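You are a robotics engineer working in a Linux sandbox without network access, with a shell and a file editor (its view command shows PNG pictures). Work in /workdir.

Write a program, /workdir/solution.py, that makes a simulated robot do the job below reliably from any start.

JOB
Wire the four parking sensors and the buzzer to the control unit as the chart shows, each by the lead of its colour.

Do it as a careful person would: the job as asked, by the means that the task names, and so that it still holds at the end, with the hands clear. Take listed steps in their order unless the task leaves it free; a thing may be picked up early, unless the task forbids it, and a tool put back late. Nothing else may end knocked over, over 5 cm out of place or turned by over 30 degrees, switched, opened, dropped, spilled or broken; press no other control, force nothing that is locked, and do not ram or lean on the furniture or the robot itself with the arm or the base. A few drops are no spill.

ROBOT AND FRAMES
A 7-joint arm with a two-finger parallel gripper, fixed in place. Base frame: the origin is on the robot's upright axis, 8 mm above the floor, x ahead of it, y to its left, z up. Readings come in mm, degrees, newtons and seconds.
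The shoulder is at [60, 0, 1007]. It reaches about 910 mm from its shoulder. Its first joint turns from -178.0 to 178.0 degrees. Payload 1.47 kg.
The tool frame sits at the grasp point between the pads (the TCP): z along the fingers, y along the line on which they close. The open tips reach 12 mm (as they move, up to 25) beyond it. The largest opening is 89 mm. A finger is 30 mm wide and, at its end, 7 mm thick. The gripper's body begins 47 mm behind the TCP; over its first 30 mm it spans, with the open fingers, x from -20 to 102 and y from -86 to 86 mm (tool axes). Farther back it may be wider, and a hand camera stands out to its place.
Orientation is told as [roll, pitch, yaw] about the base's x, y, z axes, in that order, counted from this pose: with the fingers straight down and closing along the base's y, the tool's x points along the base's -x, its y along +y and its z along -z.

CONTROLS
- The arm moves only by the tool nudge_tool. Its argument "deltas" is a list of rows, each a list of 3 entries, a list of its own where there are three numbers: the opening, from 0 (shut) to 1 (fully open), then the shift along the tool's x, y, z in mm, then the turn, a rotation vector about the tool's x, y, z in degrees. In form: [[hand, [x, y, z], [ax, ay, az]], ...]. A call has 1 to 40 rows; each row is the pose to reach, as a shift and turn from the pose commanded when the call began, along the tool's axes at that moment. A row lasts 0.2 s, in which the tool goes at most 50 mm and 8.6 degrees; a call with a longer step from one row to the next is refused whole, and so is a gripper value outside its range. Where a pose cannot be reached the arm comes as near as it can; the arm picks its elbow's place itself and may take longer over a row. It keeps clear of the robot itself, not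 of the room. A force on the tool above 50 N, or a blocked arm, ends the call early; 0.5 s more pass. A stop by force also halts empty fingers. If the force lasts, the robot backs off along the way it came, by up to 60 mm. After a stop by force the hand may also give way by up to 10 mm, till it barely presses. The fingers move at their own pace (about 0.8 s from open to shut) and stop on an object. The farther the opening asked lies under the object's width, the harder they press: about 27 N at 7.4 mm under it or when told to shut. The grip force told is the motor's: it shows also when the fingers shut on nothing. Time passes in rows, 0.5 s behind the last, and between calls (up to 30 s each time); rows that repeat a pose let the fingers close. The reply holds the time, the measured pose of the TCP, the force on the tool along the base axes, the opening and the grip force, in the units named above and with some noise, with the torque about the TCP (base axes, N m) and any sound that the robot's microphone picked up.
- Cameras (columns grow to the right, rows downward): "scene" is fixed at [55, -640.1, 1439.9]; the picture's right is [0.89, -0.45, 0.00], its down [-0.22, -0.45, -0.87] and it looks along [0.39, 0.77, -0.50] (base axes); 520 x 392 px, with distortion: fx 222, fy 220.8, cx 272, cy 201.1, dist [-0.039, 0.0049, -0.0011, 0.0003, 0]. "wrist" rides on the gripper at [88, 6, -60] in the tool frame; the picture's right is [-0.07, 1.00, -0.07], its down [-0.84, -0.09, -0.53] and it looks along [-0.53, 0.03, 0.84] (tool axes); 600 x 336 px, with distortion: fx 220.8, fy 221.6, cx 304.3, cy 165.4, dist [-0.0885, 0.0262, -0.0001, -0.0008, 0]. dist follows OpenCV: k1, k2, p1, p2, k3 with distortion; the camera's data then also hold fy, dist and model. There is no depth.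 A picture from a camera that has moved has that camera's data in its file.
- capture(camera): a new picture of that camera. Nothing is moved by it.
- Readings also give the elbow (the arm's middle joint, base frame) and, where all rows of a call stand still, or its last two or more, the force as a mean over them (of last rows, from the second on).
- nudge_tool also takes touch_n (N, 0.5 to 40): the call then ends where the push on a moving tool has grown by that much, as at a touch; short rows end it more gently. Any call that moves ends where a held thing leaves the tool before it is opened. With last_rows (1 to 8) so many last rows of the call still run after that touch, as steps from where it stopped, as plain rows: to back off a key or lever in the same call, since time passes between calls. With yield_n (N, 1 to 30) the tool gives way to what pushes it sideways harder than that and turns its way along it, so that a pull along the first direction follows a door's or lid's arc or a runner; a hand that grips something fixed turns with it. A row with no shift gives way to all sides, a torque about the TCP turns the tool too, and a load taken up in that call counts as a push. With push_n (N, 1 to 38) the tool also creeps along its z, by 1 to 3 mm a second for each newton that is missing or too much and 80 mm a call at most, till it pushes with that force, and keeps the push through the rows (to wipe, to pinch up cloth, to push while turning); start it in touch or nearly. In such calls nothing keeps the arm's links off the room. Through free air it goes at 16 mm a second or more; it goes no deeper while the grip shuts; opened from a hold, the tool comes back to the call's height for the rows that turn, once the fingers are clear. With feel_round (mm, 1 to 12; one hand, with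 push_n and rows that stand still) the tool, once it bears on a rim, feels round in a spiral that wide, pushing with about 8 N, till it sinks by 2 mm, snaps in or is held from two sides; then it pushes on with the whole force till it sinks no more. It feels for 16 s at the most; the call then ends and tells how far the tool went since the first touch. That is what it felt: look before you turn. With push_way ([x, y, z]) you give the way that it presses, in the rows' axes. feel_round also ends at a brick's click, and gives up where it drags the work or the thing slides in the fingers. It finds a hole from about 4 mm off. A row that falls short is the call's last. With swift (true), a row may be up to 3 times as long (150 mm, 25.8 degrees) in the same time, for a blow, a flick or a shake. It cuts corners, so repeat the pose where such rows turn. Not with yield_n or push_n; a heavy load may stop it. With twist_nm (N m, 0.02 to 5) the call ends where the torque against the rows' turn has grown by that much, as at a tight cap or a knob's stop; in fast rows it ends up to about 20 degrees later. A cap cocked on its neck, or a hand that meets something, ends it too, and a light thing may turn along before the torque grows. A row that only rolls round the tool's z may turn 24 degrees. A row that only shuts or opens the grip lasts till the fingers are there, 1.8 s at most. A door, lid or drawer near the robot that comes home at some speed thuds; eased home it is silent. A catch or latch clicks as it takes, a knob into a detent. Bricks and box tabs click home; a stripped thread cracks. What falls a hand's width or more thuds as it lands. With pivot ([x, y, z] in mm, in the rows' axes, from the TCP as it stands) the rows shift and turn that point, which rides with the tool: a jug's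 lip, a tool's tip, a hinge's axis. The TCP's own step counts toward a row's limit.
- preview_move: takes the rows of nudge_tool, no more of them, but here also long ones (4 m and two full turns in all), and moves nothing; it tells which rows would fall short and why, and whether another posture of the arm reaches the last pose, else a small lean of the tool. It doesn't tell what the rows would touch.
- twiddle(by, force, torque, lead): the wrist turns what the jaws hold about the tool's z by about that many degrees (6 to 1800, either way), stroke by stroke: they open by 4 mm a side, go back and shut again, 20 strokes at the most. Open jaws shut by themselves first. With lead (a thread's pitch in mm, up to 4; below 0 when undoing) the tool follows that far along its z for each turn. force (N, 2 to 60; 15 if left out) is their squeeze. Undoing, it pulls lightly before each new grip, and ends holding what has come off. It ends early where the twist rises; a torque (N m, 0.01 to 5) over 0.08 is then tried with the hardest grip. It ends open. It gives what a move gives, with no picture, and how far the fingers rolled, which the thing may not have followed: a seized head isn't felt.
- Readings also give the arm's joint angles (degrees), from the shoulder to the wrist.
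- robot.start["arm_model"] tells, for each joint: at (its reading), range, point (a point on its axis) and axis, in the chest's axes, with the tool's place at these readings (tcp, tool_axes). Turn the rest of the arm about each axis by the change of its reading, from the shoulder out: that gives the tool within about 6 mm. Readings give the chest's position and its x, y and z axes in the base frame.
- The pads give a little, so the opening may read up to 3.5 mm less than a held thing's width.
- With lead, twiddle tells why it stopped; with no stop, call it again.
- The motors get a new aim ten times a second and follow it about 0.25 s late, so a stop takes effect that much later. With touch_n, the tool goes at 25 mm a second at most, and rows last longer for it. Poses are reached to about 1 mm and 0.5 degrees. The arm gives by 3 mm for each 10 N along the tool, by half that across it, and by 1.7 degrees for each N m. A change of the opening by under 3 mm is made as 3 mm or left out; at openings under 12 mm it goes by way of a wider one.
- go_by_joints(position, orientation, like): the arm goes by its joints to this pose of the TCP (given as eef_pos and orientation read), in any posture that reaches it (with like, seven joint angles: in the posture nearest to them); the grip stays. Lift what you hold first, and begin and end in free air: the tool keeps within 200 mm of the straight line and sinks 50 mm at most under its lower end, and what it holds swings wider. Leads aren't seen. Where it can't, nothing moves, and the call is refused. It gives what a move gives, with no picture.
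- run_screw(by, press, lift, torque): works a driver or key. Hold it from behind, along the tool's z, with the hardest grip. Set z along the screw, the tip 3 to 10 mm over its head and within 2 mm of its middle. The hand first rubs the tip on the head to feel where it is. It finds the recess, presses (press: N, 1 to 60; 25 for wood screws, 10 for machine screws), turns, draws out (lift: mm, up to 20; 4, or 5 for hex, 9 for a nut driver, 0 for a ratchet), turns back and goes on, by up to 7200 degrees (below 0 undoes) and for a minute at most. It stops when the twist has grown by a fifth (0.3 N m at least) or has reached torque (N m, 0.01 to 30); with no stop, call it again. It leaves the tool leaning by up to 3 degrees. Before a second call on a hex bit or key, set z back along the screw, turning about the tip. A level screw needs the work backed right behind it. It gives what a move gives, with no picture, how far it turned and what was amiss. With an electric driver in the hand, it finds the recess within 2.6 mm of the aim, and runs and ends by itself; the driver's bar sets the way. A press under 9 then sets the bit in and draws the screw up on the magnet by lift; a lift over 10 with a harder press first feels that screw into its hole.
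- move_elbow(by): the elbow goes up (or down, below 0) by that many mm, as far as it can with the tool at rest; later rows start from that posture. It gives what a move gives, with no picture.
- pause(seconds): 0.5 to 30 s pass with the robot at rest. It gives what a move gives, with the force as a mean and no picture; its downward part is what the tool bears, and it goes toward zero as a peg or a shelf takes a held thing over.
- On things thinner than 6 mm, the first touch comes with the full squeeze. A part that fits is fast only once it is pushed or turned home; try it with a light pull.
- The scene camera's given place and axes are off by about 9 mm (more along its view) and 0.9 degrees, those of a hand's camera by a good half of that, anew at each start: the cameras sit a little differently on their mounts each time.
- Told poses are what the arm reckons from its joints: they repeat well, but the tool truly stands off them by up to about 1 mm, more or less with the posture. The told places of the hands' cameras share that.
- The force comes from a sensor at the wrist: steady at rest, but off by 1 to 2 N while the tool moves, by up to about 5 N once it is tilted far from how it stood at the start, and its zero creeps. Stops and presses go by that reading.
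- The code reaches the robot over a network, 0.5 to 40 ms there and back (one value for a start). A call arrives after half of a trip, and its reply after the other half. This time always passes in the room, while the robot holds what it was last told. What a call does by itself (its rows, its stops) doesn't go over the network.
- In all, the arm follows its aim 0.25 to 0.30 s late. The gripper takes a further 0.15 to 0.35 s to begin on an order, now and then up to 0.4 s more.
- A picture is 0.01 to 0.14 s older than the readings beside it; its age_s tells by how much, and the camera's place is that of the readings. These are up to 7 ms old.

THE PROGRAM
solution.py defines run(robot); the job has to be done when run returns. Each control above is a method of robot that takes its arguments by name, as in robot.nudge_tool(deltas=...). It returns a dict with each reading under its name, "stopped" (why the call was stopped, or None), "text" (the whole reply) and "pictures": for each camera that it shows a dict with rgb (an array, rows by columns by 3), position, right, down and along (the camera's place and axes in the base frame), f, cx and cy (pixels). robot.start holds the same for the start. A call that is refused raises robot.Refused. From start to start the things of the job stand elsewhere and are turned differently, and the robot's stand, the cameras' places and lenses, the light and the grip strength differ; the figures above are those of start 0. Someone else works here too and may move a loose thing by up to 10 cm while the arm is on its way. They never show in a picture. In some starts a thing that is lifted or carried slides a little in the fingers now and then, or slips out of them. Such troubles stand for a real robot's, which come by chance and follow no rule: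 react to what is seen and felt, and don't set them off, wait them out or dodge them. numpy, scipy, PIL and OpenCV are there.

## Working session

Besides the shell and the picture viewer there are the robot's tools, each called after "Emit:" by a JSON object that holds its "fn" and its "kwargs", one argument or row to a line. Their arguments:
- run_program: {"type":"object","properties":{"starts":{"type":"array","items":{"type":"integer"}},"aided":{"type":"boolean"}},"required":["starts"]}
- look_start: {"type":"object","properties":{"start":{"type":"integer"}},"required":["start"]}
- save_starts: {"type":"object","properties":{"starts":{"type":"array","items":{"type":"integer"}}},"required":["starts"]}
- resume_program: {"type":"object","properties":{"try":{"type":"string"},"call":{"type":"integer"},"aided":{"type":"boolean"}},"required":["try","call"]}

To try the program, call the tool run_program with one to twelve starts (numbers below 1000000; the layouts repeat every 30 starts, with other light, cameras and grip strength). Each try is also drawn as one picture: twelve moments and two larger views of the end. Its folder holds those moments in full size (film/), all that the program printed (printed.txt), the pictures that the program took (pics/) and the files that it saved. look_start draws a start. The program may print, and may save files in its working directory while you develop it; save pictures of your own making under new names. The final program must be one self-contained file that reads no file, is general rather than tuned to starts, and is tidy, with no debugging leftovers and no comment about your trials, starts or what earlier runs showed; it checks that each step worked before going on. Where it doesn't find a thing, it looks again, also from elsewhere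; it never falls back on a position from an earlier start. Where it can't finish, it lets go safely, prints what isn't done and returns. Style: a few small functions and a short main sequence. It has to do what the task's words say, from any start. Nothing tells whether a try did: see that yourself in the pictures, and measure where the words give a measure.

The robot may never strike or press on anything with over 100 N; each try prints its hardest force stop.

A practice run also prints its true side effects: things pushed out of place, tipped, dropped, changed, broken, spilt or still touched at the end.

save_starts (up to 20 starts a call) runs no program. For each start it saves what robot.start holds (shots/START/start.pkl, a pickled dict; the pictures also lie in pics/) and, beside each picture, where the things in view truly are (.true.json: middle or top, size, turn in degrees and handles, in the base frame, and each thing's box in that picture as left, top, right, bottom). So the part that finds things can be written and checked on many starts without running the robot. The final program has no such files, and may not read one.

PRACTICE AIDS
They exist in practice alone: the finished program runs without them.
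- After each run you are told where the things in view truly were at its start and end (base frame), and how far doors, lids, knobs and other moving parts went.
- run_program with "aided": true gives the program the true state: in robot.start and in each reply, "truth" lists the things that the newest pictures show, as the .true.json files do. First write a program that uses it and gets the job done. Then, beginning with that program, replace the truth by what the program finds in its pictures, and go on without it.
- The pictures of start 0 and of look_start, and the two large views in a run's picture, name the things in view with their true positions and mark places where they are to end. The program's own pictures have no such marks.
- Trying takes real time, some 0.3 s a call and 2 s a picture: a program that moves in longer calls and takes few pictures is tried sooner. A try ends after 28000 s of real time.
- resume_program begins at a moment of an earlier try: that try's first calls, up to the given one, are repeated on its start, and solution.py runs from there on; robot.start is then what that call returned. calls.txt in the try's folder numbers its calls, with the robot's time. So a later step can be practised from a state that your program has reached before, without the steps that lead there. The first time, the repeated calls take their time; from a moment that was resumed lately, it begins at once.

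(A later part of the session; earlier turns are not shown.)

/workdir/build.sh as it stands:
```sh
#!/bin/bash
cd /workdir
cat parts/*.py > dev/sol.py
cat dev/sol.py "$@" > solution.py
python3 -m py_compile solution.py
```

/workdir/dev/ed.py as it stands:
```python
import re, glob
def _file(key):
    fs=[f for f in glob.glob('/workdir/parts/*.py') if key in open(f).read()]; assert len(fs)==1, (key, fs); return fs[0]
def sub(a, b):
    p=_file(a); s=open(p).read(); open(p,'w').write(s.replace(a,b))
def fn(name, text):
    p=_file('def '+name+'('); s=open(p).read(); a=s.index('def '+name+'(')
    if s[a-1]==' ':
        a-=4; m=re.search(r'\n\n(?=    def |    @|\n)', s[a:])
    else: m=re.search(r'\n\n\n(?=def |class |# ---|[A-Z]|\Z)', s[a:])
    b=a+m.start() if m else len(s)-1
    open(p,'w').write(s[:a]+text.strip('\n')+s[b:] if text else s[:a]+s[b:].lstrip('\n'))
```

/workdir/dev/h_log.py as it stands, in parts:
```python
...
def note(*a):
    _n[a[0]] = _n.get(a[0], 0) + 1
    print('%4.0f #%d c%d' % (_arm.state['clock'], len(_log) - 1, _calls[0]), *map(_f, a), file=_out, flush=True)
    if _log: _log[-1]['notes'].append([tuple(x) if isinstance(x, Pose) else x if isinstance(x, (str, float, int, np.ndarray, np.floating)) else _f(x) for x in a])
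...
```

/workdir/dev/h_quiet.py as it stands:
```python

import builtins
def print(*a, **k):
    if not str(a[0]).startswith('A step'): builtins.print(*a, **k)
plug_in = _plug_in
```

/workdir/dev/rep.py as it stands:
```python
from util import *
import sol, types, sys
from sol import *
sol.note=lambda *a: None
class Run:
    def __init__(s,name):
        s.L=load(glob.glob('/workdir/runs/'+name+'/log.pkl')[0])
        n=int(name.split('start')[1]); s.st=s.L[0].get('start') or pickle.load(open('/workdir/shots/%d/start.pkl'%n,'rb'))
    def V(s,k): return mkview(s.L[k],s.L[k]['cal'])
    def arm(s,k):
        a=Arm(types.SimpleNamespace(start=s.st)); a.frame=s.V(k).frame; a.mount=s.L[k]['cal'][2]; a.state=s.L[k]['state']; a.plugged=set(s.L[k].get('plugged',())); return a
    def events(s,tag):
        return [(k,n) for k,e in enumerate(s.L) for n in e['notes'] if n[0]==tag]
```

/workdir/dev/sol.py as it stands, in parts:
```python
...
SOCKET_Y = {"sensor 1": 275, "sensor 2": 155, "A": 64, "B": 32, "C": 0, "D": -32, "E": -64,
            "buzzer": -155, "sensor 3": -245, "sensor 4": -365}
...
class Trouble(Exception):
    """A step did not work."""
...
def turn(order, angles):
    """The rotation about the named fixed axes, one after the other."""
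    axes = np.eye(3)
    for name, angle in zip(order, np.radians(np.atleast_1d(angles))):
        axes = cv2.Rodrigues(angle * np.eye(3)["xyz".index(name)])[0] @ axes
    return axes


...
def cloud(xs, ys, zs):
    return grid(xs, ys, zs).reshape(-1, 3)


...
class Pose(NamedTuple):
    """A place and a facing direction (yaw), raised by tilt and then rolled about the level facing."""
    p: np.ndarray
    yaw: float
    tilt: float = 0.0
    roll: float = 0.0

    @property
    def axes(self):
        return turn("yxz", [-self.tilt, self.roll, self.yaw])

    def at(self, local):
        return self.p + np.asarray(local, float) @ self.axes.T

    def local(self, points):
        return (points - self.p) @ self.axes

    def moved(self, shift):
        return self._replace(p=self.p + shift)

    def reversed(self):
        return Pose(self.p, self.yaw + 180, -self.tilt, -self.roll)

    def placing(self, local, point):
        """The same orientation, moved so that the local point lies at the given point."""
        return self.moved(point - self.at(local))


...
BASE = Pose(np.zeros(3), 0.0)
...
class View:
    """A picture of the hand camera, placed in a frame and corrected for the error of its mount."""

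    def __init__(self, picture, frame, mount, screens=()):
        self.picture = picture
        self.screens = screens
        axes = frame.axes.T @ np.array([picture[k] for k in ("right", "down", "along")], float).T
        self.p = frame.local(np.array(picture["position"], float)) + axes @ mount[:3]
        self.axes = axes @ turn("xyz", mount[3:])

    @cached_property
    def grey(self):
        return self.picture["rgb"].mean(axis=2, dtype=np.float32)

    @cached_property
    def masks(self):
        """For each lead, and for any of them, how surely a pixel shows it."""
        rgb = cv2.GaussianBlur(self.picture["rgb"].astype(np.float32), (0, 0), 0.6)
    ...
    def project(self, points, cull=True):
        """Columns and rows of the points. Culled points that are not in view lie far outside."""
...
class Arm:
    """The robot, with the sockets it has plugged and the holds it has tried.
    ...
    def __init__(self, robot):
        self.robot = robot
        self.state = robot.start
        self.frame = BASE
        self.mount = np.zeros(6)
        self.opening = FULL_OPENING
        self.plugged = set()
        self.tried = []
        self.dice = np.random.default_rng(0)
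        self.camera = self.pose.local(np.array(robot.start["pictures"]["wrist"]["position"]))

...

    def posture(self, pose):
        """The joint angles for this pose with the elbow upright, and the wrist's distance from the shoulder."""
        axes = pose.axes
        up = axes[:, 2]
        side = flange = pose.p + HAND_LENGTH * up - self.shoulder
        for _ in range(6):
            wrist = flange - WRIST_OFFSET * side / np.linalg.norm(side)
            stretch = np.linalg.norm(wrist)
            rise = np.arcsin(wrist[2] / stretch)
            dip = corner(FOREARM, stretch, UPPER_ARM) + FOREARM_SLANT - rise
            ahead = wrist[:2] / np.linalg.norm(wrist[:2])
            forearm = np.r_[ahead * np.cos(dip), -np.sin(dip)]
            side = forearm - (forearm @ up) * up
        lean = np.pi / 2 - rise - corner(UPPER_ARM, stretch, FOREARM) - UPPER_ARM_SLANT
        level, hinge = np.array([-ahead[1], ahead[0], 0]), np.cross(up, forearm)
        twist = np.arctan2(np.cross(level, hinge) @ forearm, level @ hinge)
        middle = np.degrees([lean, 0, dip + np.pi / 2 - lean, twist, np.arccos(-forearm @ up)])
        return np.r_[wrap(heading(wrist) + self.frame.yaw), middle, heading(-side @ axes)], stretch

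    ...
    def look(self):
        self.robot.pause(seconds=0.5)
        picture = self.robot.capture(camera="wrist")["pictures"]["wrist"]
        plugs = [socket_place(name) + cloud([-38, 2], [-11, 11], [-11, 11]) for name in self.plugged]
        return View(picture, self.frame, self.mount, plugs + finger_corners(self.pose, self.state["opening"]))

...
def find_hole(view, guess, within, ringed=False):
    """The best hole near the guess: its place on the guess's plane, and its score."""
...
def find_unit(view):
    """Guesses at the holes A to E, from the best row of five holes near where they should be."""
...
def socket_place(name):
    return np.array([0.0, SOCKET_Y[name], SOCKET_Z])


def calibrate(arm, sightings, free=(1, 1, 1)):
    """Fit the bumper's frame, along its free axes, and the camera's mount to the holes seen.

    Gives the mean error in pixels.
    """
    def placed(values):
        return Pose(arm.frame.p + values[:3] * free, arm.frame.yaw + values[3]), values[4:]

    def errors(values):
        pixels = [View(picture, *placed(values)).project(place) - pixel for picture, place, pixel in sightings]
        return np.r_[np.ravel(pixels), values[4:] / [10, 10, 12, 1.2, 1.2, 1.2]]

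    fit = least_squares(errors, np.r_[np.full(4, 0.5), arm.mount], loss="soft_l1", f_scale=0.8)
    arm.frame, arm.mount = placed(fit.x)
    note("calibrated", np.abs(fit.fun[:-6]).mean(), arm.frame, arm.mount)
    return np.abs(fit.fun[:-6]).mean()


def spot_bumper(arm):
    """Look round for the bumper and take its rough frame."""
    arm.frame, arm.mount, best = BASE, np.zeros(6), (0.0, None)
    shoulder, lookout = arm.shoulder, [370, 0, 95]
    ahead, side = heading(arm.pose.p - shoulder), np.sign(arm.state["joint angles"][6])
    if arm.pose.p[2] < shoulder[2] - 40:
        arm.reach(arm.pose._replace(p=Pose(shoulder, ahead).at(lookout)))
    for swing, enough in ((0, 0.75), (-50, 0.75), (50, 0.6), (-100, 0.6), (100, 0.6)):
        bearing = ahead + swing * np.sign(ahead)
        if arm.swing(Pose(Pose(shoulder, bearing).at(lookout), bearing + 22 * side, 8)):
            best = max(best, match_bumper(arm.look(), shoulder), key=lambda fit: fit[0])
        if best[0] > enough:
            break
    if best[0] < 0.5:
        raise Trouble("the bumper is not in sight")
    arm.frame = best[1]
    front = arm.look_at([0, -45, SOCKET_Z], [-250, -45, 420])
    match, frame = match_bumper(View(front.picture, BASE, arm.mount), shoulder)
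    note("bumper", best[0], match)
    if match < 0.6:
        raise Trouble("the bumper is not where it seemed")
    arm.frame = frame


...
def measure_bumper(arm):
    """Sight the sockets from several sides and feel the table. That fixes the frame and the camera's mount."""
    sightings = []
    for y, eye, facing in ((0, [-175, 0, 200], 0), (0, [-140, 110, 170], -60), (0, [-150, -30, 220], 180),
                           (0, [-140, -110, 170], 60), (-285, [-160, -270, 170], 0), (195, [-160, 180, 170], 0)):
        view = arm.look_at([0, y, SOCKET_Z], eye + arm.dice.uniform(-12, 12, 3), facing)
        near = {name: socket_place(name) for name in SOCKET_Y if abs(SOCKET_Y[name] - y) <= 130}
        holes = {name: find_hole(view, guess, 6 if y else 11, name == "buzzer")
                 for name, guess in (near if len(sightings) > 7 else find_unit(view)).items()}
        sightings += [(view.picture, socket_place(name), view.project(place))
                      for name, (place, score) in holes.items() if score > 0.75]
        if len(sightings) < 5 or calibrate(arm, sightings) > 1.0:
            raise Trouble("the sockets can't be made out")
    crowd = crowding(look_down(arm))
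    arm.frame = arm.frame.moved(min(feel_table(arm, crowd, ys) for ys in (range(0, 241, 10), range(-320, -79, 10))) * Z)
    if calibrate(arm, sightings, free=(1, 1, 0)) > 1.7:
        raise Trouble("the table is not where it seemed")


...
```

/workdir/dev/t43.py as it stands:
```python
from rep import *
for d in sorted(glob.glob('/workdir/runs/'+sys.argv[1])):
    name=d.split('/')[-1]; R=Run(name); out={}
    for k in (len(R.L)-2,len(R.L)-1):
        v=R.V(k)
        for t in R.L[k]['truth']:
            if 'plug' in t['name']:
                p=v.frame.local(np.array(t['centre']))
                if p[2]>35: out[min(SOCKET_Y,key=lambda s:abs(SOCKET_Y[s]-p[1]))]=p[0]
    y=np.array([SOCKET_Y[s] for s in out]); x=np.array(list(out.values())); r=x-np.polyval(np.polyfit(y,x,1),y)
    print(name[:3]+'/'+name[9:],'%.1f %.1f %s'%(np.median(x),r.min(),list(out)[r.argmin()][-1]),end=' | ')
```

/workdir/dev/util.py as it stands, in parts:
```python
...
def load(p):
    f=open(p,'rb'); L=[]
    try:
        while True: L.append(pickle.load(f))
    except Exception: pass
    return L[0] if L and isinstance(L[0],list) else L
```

```bash
cd /workdir/dev; python3 - <<'EOF'
from ed import *
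import re,glob
sub('''    """A picture of the hand camera, placed in a frame and corrected for the error of its mount."""

    def __init__(self, picture, frame, mount, screens=()):
        self.picture = picture
        self.screens = screens
        axes = frame.axes.T @ np.array([picture[k] for k in ("right", "down", "along")], float).T
        self.p = frame.local(np.array(picture["position"], float)) + axes @ mount[:3]
        self.axes = axes @ turn("xyz", mount[3:])
''','''    """A picture of the hand camera, placed in a frame.

    The offsets correct its told pose: the camera's shift and turn on its mount, and the errors of three joints.
    """

    def __init__(self, picture, frame, offsets, screens=()):
        self.picture = picture
        self.screens = screens
        skew = frame.axes.T @ turn("xyz", offsets[6:] @ picture["joint axes"][3:6])
        axes = skew @ np.array([picture[k] for k in ("right", "down", "along")], float).T
        self.p = frame.local(picture["hand"]) + skew @ (picture["position"] - picture["hand"]) + axes @ offsets[:3]
        self.axes = axes @ turn("xyz", offsets[3:6])
''')
sub('''        self.mount = np.zeros(6)''','''        self.offsets = np.zeros(9)''')
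sub('''    def posture(self, pose):''','''    @property
    def joint_axes(self):
        model, axes, swing = self.robot.start["arm_model"], [], Rotation.identity()
        for axis, angle in zip(np.array(model["axis"]), np.subtract(self.state["joint angles"], model["at"])):
            axes.append(swing.apply(axis))
            swing *= Rotation.from_rotvec(axis * angle, degrees=True)
        return np.array(axes)

    def posture(self, pose):''')
sub('''        plugs = [socket_place(name) + cloud([-38, 2]''','''        picture = {**picture, "hand": np.array(self.state["eef_pos"]), "joint axes": self.joint_axes}
        plugs = [socket_place(name) + cloud([-38, 2]''')
sub('View(picture, self.frame, self.mount,','View(picture, self.frame, self.offsets,')
fn('calibrate','''def calibrate(arm, sightings, free=(1, 1, 1)):
    """Fit the bumper's frame, along its free axes, and the camera's offsets to the holes seen."""
    def placed(values):
        return Pose(arm.frame.p + values[:3] * free, arm.frame.yaw + values[3]), values[4:]

    def errors(values):
        pixels = [View(picture, *placed(values)).project(place) - pixel for picture, place, pixel in sightings]
        return np.r_[values / np.repeat([1000, 11, 1.2, 0.9], [4, 3, 3, 3]), np.ravel(pixels)]

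    fit = least_squares(errors, np.r_[np.full(4, 0.5), arm.offsets], loss="soft_l1", f_scale=0.8)
    note("calibrated", np.abs(fit.fun[len(fit.x):]).mean(), *placed(fit.x))
    if len(sightings) < 5 or np.abs(fit.fun[len(fit.x):]).mean() > 1.0:
        raise Trouble("the sockets can't be made out")
    arm.frame, arm.offsets = placed(fit.x)
''')
sub('''        if len(sightings) < 5 or calibrate(arm, sightings) > 1.0:
            raise Trouble("the sockets can't be made out")
''','''        calibrate(arm, sightings)
''')
sub('''    if calibrate(arm, sightings, free=(1, 1, 0)) > 1.7:
        raise Trouble("the table is not where it seemed")
''','''    calibrate(arm, sightings, free=(1, 1, 0))
''')
sub('arm.frame, arm.mount, best = BASE, np.zeros(6)','arm.frame, arm.offsets, best = BASE, np.zeros(9)')
sub('View(front.picture, BASE, arm.mount)','View(front.picture, BASE, arm.offsets)')
sub("That fixes the frame and the camera's mount.","That fixes the frame and the camera's offsets.")
EOF
grep -n mount ../parts/*.py; sed -i 's/s\.mount/s.offsets/' h_log.py; cd ..; ./build.sh dev/h_log.py dev/h_quiet.py; cd dev; cat > t59.py <<'EOF'
import sys; from util import *
import sol; from sol import *
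np.set_printoptions(suppress=True,linewidth=200,precision=2)
last=[]
sol.note=lambda *a: last.append(a)
class Rb: pass
for d in sorted(sum((glob.glob('/workdir/runs/%s_start*'%r) for r in sys.argv[1:]),[])):
    f=open(d+'/log.pkl','rb'); L=[pickle.load(f) for _ in range(11)]
    s=int(d.split('start')[1])
    T=json.load(open('../shots/%d/pics/000_scene.true.json'%(s%30))); T=T if isinstance(T,list) else T['things']
    zt=np.median([t['foot_top_z'][0]/3+(t['foot_top_z'][1]-15)/3+(t['centre'][2]-7.5)/3 for t in T if 'plug' in t['name'] and 'foot_top_z' in t])
    rb=Rb(); rb.start=L[0]['start']; arm=Arm(rb)
    k=next(i for i,e in enumerate(L) if e['pic']['position'][2]<1000); arm.frame=Pose(*L[k]['cal'][:2]); sight=[]; t0=time.time()
    for e,y in zip(L[k:k+6],(0,0,0,0,-285,195)):
        arm.state=e['state']
        view=View({**e['pic'],'hand':np.array(arm.state['eef_pos']),'joint axes':arm.joint_axes},arm.frame,arm.offsets)
        near = {name: socket_place(name) for name in SOCKET_Y if abs(SOCKET_Y[name] - y) <= 130}
        holes = {name: find_hole(view, guess, 6 if y else 11, name == "buzzer") for name, guess in (near if len(sight) > 7 else find_unit(view)).items()}
        sight += [(view.picture, socket_place(name), view.project(place)) for name, (place, score) in holes.items() if score > 0.75]
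        calibrate(arm,sight)
    dz=arm.frame.p[2]-zt; e1=last[-1][1]; arm.frame=arm.frame.moved(-dz*Z); calibrate(arm,sight,(1,1,0))
    print(s%30,s,len(sight),'dz %.1f e %.2f %.2f'%(dz,e1,last[-1][1]),arm.frame.p.round(1),round(arm.frame.yaw,2),arm.offsets[6:],'%.1fs'%(time.time()-t0))
EOF
python3 t59.py 042 037 023 | sort -n
```

```text
../parts/10_view.py:36:    The offsets correct its told pose: the camera's shift and turn on its mount, and the errors of three joints.
0 210 25 dz -0.1 e 0.05 0.05 [672.9 171.8 731.8] -6.41 [-0.04 -0.11  0.04] 2.4s
0 60 25 dz -0.2 e 0.04 0.04 [673.5 172.3 731.8] -6.42 [ 0.05 -0.23  0.05] 2.4s
1 241 23 dz -0.3 e 0.07 0.07 [ 298.  -624.1  730.8] -91.59 [ 0.04 -0.22 -0.02] 2.5s
2 32 24 dz 0.1 e 0.06 0.06 [458.2 516.6 749.2] 38.85 [ 0.02 -0.08 -0.02] 2.7s
2 62 25 dz -0.6 e 0.09 0.09 [458.8 515.9 749.2] 38.76 [-0.23  0.04  0.04] 2.4s
4 244 25 dz 0.8 e 0.07 0.08 [509.3 486.6 741.8] 51.79 [-0.06 -0.03  0.07] 2.7s
4 64 25 dz 0.8 e 0.09 0.09 [510.5 486.1 741.8] 51.73 [ 0.13 -0.12 -0.3 ] 2.6s
4 64 25 dz 1.1 e 0.11 0.10 [510.1 485.9 741.8] 51.72 [ 0.3  -0.13 -0.31] 2.4s
5 215 25 dz 0.3 e 0.08 0.09 [580.4 380.7 743.2] 2.52 [-0.06  0.01 -0.06] 2.1s
6 306 25 dz 0.5 e 0.07 0.07 [ 627.9 -224.1  737.8] -40.54 [ 0.08 -0.04 -0.08] 2.7s
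6 66 25 dz 0.1 e 0.05 0.05 [ 628.2 -224.2  737.8] -40.47 [ 0.01 -0.04 -0.  ] 2.3s
7 127 25 dz 0.1 e 0.10 0.10 [533.5 354.  736.2] 38.76 [ 0.25 -0.31 -0.02] 2.4s
8 248 24 dz -0.5 e 0.07 0.08 [626.6 278.8 741.2] -6.62 [-0.15 -0.08  0.13] 2.3s
9 69 24 dz 0.1 e 0.08 0.08 [ 626.8 -258.3  749.8] -40.81 [-0.01 -0.03  0.15] 2.4s
9 9 24 dz -0.5 e 0.06 0.07 [ 627.4 -257.8  749.8] -40.79 [-0.1  -0.18  0.02] 2.2s
10 220 25 dz -0.0 e 0.06 0.06 [ 654.3 -171.6  743.2] -2.13 [-0.04 -0.05  0.  ] 2.2s
12 222 25 dz 0.1 e 0.09 0.09 [ 568.3 -233.5  740.8] -46.86 [ 0.12 -0.07 -0.03] 2.4s
12 72 25 dz 0.3 e 0.07 0.08 [ 568.5 -232.8  740.8] -46.85 [-0.    0.05 -0.07] 2.4s
13 73 25 dz 0.3 e 0.05 0.06 [ 300.8 -510.9  740.8] -86.88 [0.02 0.13 0.1 ] 2.3s
15 75 23 dz -0.2 e 0.06 0.07 [ 684.  -290.2  730.8] -45.56 [0.   0.04 0.01] 2.2s
21 21 24 dz -0.7 e 0.17 0.17 [ 536.7 -274.1  748.8] -49.28 [-0.11  0.14  0.01] 2.6s
24 234 25 dz -0.8 e 0.07 0.07 [542.1 319.1 748.2] 38.92 [-0.25  0.12  0.  ] 2.4s
24 324 25 dz -4.1 e 0.07 0.13 [541.1 318.7 748.2] 38.95 [-0.96 -0.29  1.01] 2.8s
24 84 25 dz 1.5 e 0.08 0.10 [541.8 319.6 748.2] 38.98 [ 0.31 -0.   -0.17] 2.5s
26 1016 24 dz 0.8 e 0.06 0.07 [713.3  41.8 734.2] 4.6 [0.06 0.12 0.11] 2.3s
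```

Emit:
{"fn": "run_program", "kwargs": {
  "starts": [324,1016,1017,1019],
  "aided": true
}}

```text
start 324: the program ran to its end; ended at 1379 s after 784 calls; force stops 0; side effects: none; picture: runs/044_start324/film.png
truly, at the start (base frame, mm): red lead middle [408.0, 307.0, 753.0]; red plug middle [476.0, 166.0, 756.0], turned -142.0 degrees; red plug middle [550.0, 214.0, 756.0], turned -155.0 degrees; yellow lead middle [340.0, 441.0, 751.0]; yellow plug middle [450.0, 302.0, 756.0], turned 134.0 degrees; yellow plug middle [466.0, 403.0, 756.0], turned -18.0 degrees; green lead middle [727.0, 45.0, 751.0]; green plug middle [618.0, 116.0, 756.0], turned -10.0 degrees; green plug middle [614.0, 169.0, 756.0], turned 24.0 degrees; blue lead middle [508.0, -85.0, 750.0]; blue plug middle [481.0, 75.0, 756.0], turned -17.0 degrees; blue plug middle [539.0, 66.0, 756.0], turned -13.0 degrees; white lead middle [179.0, 328.0, 751.0]; white plug middle [332.0, 198.0, 756.0], turned -159.0 degrees; white plug middle [278.0, 309.0, 756.0], turned -47.0 degrees
truly, at the end (base frame, mm): red lead middle [390.0, 342.0, 769.0]; red plug middle [359.0, 524.0, 793.0], turned 135.0 degrees; red plug middle [511.0, 336.0, 792.0], turned 136.0 degrees; yellow lead middle [375.0, 266.0, 763.0]; yellow plug middle [551.0, 286.0, 793.0], turned 131.0 degrees; yellow plug middle [434.0, 431.0, 793.0], turned 129.0 degrees; green lead middle [500.0, 165.0, 765.0]; green plug middle [685.0, 120.0, 793.0], turned -50.0 degrees; green plug middle [491.0, 360.0, 793.0], turned 129.0 degrees; blue lead middle [563.0, 58.0, 764.0]; blue plug middle [572.0, 261.0, 793.0], turned 126.0 degrees; blue plug middle [761.0, 27.0, 793.0], turned -25.0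 degrees; white lead middle [479.0, 162.0, 775.0]; white plug middle [629.0, 190.0, 793.0], turned 11.0 degrees; white plug middle [531.0, 311.0, 793.0], turned 130.0 degrees
clock 1378 {'CONNECT': 15, 'pinch': 5, 'lay': 5, 'SNAG': 1} 1439 s 83 cpu 230 MB

start 1016: the program ran to its end; ended at 1396 s after 777 calls; force stops 0; side effects: none; picture: runs/044_start1016/film.png
truly, at the start (base frame, mm): red lead middle [577.0, 138.0, 737.0]; red plug middle [542.0, 13.0, 742.0], turned -131.0 degrees; red plug middle [598.0, -29.0, 742.0], turned 147.0 degrees; yellow lead middle [640.0, 236.0, 737.0]; yellow plug middle [608.0, 91.0, 742.0], turned -63.0 degrees; yellow plug middle [685.0, 66.0, 742.0], turned 107.0 degrees; green lead middle [663.0, -273.0, 737.0]; green plug middle [597.0, -118.0, 742.0], turned -144.0 degrees; green plug middle [672.0, -125.0, 742.0], turned -145.0 degrees; blue lead middle [469.0, -228.0, 737.0]; blue plug middle [518.0, -58.0, 742.0], turned -17.0 degrees; blue plug middle [561.0, -125.0, 742.0], turned -150.0 degrees; white lead middle [410.0, 297.0, 737.0]; white plug middle [399.0, 150.0, 742.0], turned -52.0 degrees; white plug middle [433.0, 134.0, 742.0], turned -164.0 degrees
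truly, at the end (base frame, mm): red lead middle [577.0, 167.0, 755.0]; red plug middle [678.0, 314.0, 779.0], turned -94.0 degrees; red plug middle [697.0, 73.0, 780.0], turned 91.0 degrees; yellow lead middle [560.0, 111.0, 753.0]; yellow plug middle [687.0, 195.0, 780.0], turned 92.0 degrees; yellow plug middle [702.0, 9.0, 779.0], turned 95.0 degrees; green lead middle [593.0, -60.0, 755.0]; green plug middle [719.0, -203.0, 780.0], turned 176.0 degrees; green plug middle [694.0, 104.0, 779.0], turned 92.0 degrees; blue lead middle [582.0, -185.0, 749.0]; blue plug middle [705.0, -23.0, 779.0], turned 88.0 degrees; blue plug middle [729.0, -323.0, 779.0], turned -85.0 degrees; white lead middle [562.0, -39.0, 753.0]; white plug middle [700.0, 41.0, 779.0], turned 95.0 degrees; white plug middle [712.0, -114.0, 780.0], turned -85.0 degrees
clock 1395 {'CONNECT': 15, 'pinch': 5, 'lay': 4, 'TROUBLE': 2} 1381 s 86 cpu 233 MB

start 1017: the program ran to its end; ended at 1426 s after 795 calls; force stops 0; side effects: none; picture: runs/044_start1017/film.png
truly, at the start (base frame, mm): red lead middle [597.0, 90.0, 748.0]; red plug middle [559.0, -60.0, 753.0], turned 29.0 degrees; red plug middle [599.0, -73.0, 753.0], turned 94.0 degrees; yellow lead middle [655.0, -55.0, 748.0]; yellow plug middle [586.0, -203.0, 753.0], turned -142.0 degrees; yellow plug middle [628.0, -205.0, 753.0], turned 42.0 degrees; green lead middle [397.0, -402.0, 748.0]; green plug middle [451.0, -323.0, 753.0], turned -87.0 degrees; green plug middle [493.0, -254.0, 754.0], turned 18.0 degrees; blue lead middle [350.0, -302.0, 749.0]; blue plug middle [405.0, -195.0, 753.0], turned -73.0 degrees; blue plug middle [498.0, -187.0, 753.0], turned -39.0 degrees; white lead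 middle [522.0, -90.0, 749.0]; white plug middle [372.0, -135.0, 753.0], turned -154.0 degrees; white plug middle [387.0, -174.0, 753.0], turned -153.0 degrees
truly, at the end (base frame, mm): red lead middle [601.0, -62.0, 764.0]; red plug middle [651.0, -204.0, 790.0], turned 155.0 degrees; red plug middle [803.0, -15.0, 791.0], turned -130.0 degrees; yellow lead middle [568.0, -96.0, 762.0]; yellow plug middle [728.0, -109.0, 791.0], turned 175.0 degrees; yellow plug middle [611.0, -254.0, 791.0], turned 52.0 degrees; green lead middle [503.0, -246.0, 771.0]; green plug middle [478.0, -420.0, 790.0], turned 47.0 degrees; green plug middle [671.0, -179.0, 791.0], turned -117.0 degrees; blue lead middle [442.0, -321.0, 767.0]; blue plug middle [403.0, -514.0, 790.0], turned -19.0 degrees; blue plug middle [591.0, -279.0, 791.0], turned 51.0 degrees; white lead middle [547.0, -159.0, 767.0]; white plug middle [535.0, -350.0, 791.0], turned 54.0 degrees; white plug middle [631.0, -229.0, 791.0], turned 173.0 degrees
clock 1425 {'CONNECT': 15, 'pinch': 5, 'lay': 5} 1539 s 81 cpu 231 MB

start 1019: the program ran to its end; ended at 1334 s after 762 calls; force stops 0; side effects: none; picture: runs/044_start1019/film.png
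truly, at the start (base frame, mm): red lead middle [339.0, 500.0, 746.0]; red plug middle [273.0, 374.0, 751.0], turned -145.0 degrees; red plug middle [344.0, 341.0, 751.0], turned -99.0 degrees; yellow lead middle [330.0, 382.0, 745.0]; yellow plug middle [378.0, 230.0, 750.0], turned 43.0 degrees; yellow plug middle [416.0, 248.0, 750.0], turned 85.0 degrees; green lead middle [421.0, -16.0, 745.0]; green plug middle [418.0, 162.0, 750.0], turned 52.0 degrees; green plug middle [448.0, 112.0, 750.0], turned -140.0 degrees; blue lead middle [332.0, 20.0, 745.0]; blue plug middle [318.0, 199.0, 750.0], turned 120.0 degrees; blue plug middle [358.0, 144.0, 750.0], turned -140.0 degrees; white lead middle [188.0, 393.0, 744.0]; white plug middle [264.0, 252.0, 750.0], turned -152.0 degrees; white plug middle [298.0, 277.0, 750.0], turned -147.0 degrees
truly, at the end (base frame, mm): red lead middle [331.0, 408.0, 760.0]; red plug middle [483.0, 313.0, 787.0], turned 159.0 degrees; red plug middle [459.0, 554.0, 788.0], turned -148.0 degrees; yellow lead middle [339.0, 322.0, 759.0]; yellow plug middle [489.0, 249.0, 788.0], turned 99.0 degrees; yellow plug middle [471.0, 435.0, 788.0], turned -92.0 degrees; green lead middle [373.0, 178.0, 772.0]; green plug middle [480.0, 345.0, 788.0], turned -90.0 degrees; green plug middle [509.0, 37.0, 788.0], turned 97.0 degrees; blue lead middle [392.0, 66.0, 761.0]; blue plug middle [492.0, 217.0, 788.0], turned -85.0 degrees; blue plug middle [521.0, -82.0, 788.0], turned 96.0 degrees; white lead middle [357.0, 247.0, 763.0]; white plug middle [501.0, 127.0, 788.0], turned 92.0 degrees; white plug middle [486.0, 280.0, 788.0], turned 133.0 degrees
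clock 1334 {'CONNECT': 14, 'pinch': 4, 'TROUBLE': 1, 'lay': 3} 1451 s 79 cpu 229 MB
```

```bash
cd /workdir/dev; python3 t43.py '044_start*'; echo; grep -hE "TROUBLE|MISS|SNAG| table " ../runs/044_start*/log.txt | cut -c1-120; grep -h CONNECT ../runs/044_start324/log.txt | sed 's/.*<\[//' | awk '{printf "%s ", $3}'; echo; grep -c chart ../runs/044*/log.txt; python3 mkfinal.py; cp final.py final_v4.py; cp final.py ../solution.py; sed -n '/^def calibrate/,/^def look_down/p' final.py
```

```text
044/1016 -13.6 -0.5 A | 044/1017 -13.8 -0.3 A | 044/1019 -13.8 -0.5 3 | 044/324 -13.1 -0.4 3 | 
  63 #9 c37 table 0.43 <[-200.0 100.0 50.0] [-90.0 0.0 0.0]> [-0.3 -0.1 0.7]
  73 #9 c42 table 0.13 <[-140.0 -260.0 50.0] [-90.0 0.0 0.0]> [-0.2 0.1 0.3]
 567 #54 c308 TROUBLE the fingers did not get it
 624 #59 c336 TROUBLE stopped in row 7: the force on the tool changed by as much as was asked; the commanded pose now li
  63 #9 c38 table 0.28 <[-260.0 120.0 50.0] [-90.0 0.0 0.0]> [0.0 0.4 0.4]
  73 #9 c43 table 0.38 <[-110.0 -270.0 50.0] [-90.0 0.0 0.0]> [0.1 0.6 0.4]
  69 #11 c45 table -0.16 <[-80.0 120.0 50.0] [-90.0 0.0 0.0]> [0.1 -0.7 0.3]
  78 #11 c50 table -0.26 <[-170.0 -190.0 50.0] [-90.0 0.0 0.0]> [0.3 -0.4 0.4]
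 664 #60 c362 TROUBLE the fingers did not get it
  62 #9 c37 table 3.90 <[-200.0 90.0 50.0] [-90.0 0.0 0.0]> [0.0 -0.3 0.3]
  71 #9 c42 table 3.40 <[-110.0 -160.0 50.0] [-90.0 0.0 0.0]> [0.2 -0.4 0.6]
 631 #57 c349 SNAG <[-54.4 -4.8 116.9] [0.9 12.5 -18.3]>
8.6] 7.7] 6.8] 8.3] 7.8] 7.1] 7.2] 8.5] 7.2] 8.8] 7.0] 8.4] 8.6] 8.1] 8.2] 
../runs/044_start1016/log.txt:5
../runs/044_start1017/log.txt:5
../runs/044_start1019/log.txt:2
../runs/044_start324/log.txt:2
big plan_lay_down 23
unused def run
unused def __init__
unused def __init__
1251 lines
def calibrate(arm, sightings, free=(1, 1, 1)):
    """Fit the bumper's frame, along its free axes, and the camera's offsets to the holes seen."""
    def placed(values):
        return Pose(arm.frame.p + values[:3] * free, arm.frame.yaw + values[3]), values[4:]

    def errors(values):
        pixels = [View(picture, *placed(values)).project(place) - pixel for picture, place, pixel in sightings]
        return np.r_[values / np.repeat([1000, 11, 1.2, 0.9], [4, 3, 3, 3]), np.ravel(pixels)]

    fit = least_squares(errors, np.r_[np.full(4, 0.5), arm.offsets], loss="soft_l1", f_scale=0.8)
    if len(sightings) < 5 or np.abs(fit.fun[len(fit.x):]).mean() > 1.0:
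        raise Trouble("the sockets can't be made out")
    arm.frame, arm.offsets = placed(fit.x)


def spot_bumper(arm):
    """Look round for the bumper and take its rough frame."""
    arm.frame, arm.offsets, best = BASE, np.zeros(9), (0.0, None)
    shoulder, lookout = arm.shoulder, [370, 0, 95]
    ahead, side = heading(arm.pose.p - shoulder), np.sign(arm.state["joint angles"][6])
    if arm.pose.p[2] < shoulder[2] - 40:
        arm.reach(arm.pose._replace(p=Pose(shoulder, ahead).at(lookout)))
    for swing, enough in ((0, 0.75), (-50, 0.75), (50, 0.6), (-100, 0.6), (100, 0.6)):
        bearing = ahead + swing * np.sign(ahead)
        if arm.swing(Pose(Pose(shoulder, bearing).at(lookout), bearing + 22 * side, 8)):
            best = max(best, match_bumper(arm.look(), shoulder), key=lambda fit: fit[0])
        if best[0] > enough:
            break
    if best[0] < 0.5:
        raise Trouble("the bumper is not in sight")
    arm.frame = best[1]
    front = arm.look_at([0, -45, SOCKET_Z], [-250, -45, 420])
    match, frame = match_bumper(View(front.picture, BASE, arm.offsets), shoulder)
    if match < 0.6:
        raise Trouble("the bumper is not where it seemed")
    arm.frame = frame


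def feel_table(arm, crowd, ys):
    """Touch a free place within this range along the table. Gives the height of what the fingers meet."""
    places = cloud(range(-260, -75, 10), ys, TIP + 25)
    busy = ndimage.map_coordinates(ndimage.maximum_filter(crowd, 31), (places - TABLE[0, 0]).T[:2], order=1)
    costs = 40 * busy + np.linalg.norm(places - [-110, np.mean(ys), 0], axis=1) / 150
    hands = [(costs[pick], Pose(places[pick], yaw)) for pick in costs.argsort()[:25] for yaw in (-90, 0, 90, 180)]
    hand = cheapest((cost + arm.strain(hand), hand) for cost, hand in hands)[1]
    arm.travel(hand)
    if arm.shift(-40 * Z, step=2, touch_n=3):
        raise Trouble("the table can't be felt")
    height = arm.pose.p[2] - TIP
    arm.reach(hand)
    return height


def measure_bumper(arm):
    """Sight the sockets from several sides and feel the table. That fixes the frame and the camera's offsets."""
    sightings = []
    for y, eye, facing in ((0, [-175, 0, 200], 0), (0, [-140, 110, 170], -60), (0, [-150, -30, 220], 180),
                           (0, [-140, -110, 170], 60), (-285, [-160, -270, 170], 0), (195, [-160, 180, 170], 0)):
        view = arm.look_at([0, y, SOCKET_Z], eye + arm.dice.uniform(-12, 12, 3), facing)
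        near = {name: socket_place(name) for name in SOCKET_Y if abs(SOCKET_Y[name] - y) <= 130}
        holes = {name: find_hole(view, guess, 6 if y else 11, name == "buzzer")
                 for name, guess in (near if len(sightings) > 7 else find_unit(view)).items()}
        sightings += [(view.picture, socket_place(name), view.project(place))
                      for name, (place, score) in holes.items() if score > 0.75]
        calibrate(arm, sightings)
    crowd = crowding(look_down(arm))
    arm.frame = arm.frame.moved(min(feel_table(arm, crowd, ys) for ys in (range(0, 241, 10), range(-320, -79, 10))) * Z)
    calibrate(arm, sightings, free=(1, 1, 0))


# ---------------------------------------------------------------- the chart

def glyph(sign, width, height):
    """A dark sign of this size with a light border."""
    ink = cv2.putText(np.zeros((140, 140), np.uint8), sign, (20, 115), cv2.FONT_HERSHEY_SIMPLEX, 4, 255, 11)
    if sign == "1":
        cv2.line(ink, (40, 115), (88, 115), 255, 11)
    left, top, wide, high = cv2.boundingRect(ink)
    ink = cv2.resize(ink[top:top + high, left:left + wide], (width, height), interpolation=cv2.INTER_AREA)
    return -cv2.GaussianBlur(np.pad(ink, 2).astype(np.float32), (0, 0), 1)


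def row_scores(sheet, mask):
    """How well the signs at the ends of a coloured bar match each device and port; zeros unless they are clear."""
    x, y = cv2.minMaxLoc(cv2.blur(np.nan_to_num(mask), (180, 9)))[3]
    row = cv2.getRectSubPix(sheet.mean(axis=2), (250, 38), (x + 9, y - 7))
    last_signs = [glyph(digit, 10, 14) for digit in "1234"] + [glyph("R", 15, 17)]
    letters = [glyph(port, 22, 26) for port in PORTS]
    scores = np.array([[cv2.matchTemplate(np.nan_to_num(end), sign, cv2.TM_CCOEFF_NORMED).max() for sign in signs]
                       for end, signs in ((row[:, :25], last_signs), (row[:, -32:], letters))])
    return scores * (np.isfinite(row).all() and scores.max(axis=1).min() > 0.68)


def chart_scores(view):
    """The scores of each colour's row, from the chart as seen from straight ahead."""
    points = EASEL.at(grid(0, range(300, -220, -1), range(60, -230, -1))).swapaxes(0, 1)
    sheet = view.colours(points) + view.sample(view.hidden, points)[..., None]
    sheet /= np.nanmedian(sheet[50:240, 100:440], axis=(0, 1))
    return np.array([row_scores(sheet, mask) for mask in tint_masks(sheet).values()])


def read_chart(arm):
    """The two sockets for each colour, once each row has been read twice. White gets the two left over."""
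    readings = []
    for height in 3 * [300, 320, 260, 350, 220]:
        eye = [-110, -65, 495] + arm.dice.uniform(-1, 1, 3) * [25, 70, 25]
        readings.append(chart_scores(arm.look_at([160, -65, height], eye, leeway=15)))
        if np.any(readings, axis=(2, 3)).sum(axis=0).min() >= 2:
            sums = np.sum(readings, axis=0).swapaxes(0, 1)
            devices, ports = ([names[pick] for pick in linear_sum_assignment(scores, maximize=True)[1]]
                              for names, scores in zip((DEVICES, PORTS), sums))
            return dict(zip([*TINTS, "white"], [*map(set, zip(devices, ports)), set(SOCKET_Y) - {*devices, *ports}]))
    raise Trouble("the chart can't be read")


# ---------------------------------------------------------------- finding plugs

def look_down(arm, aim=-150):
```

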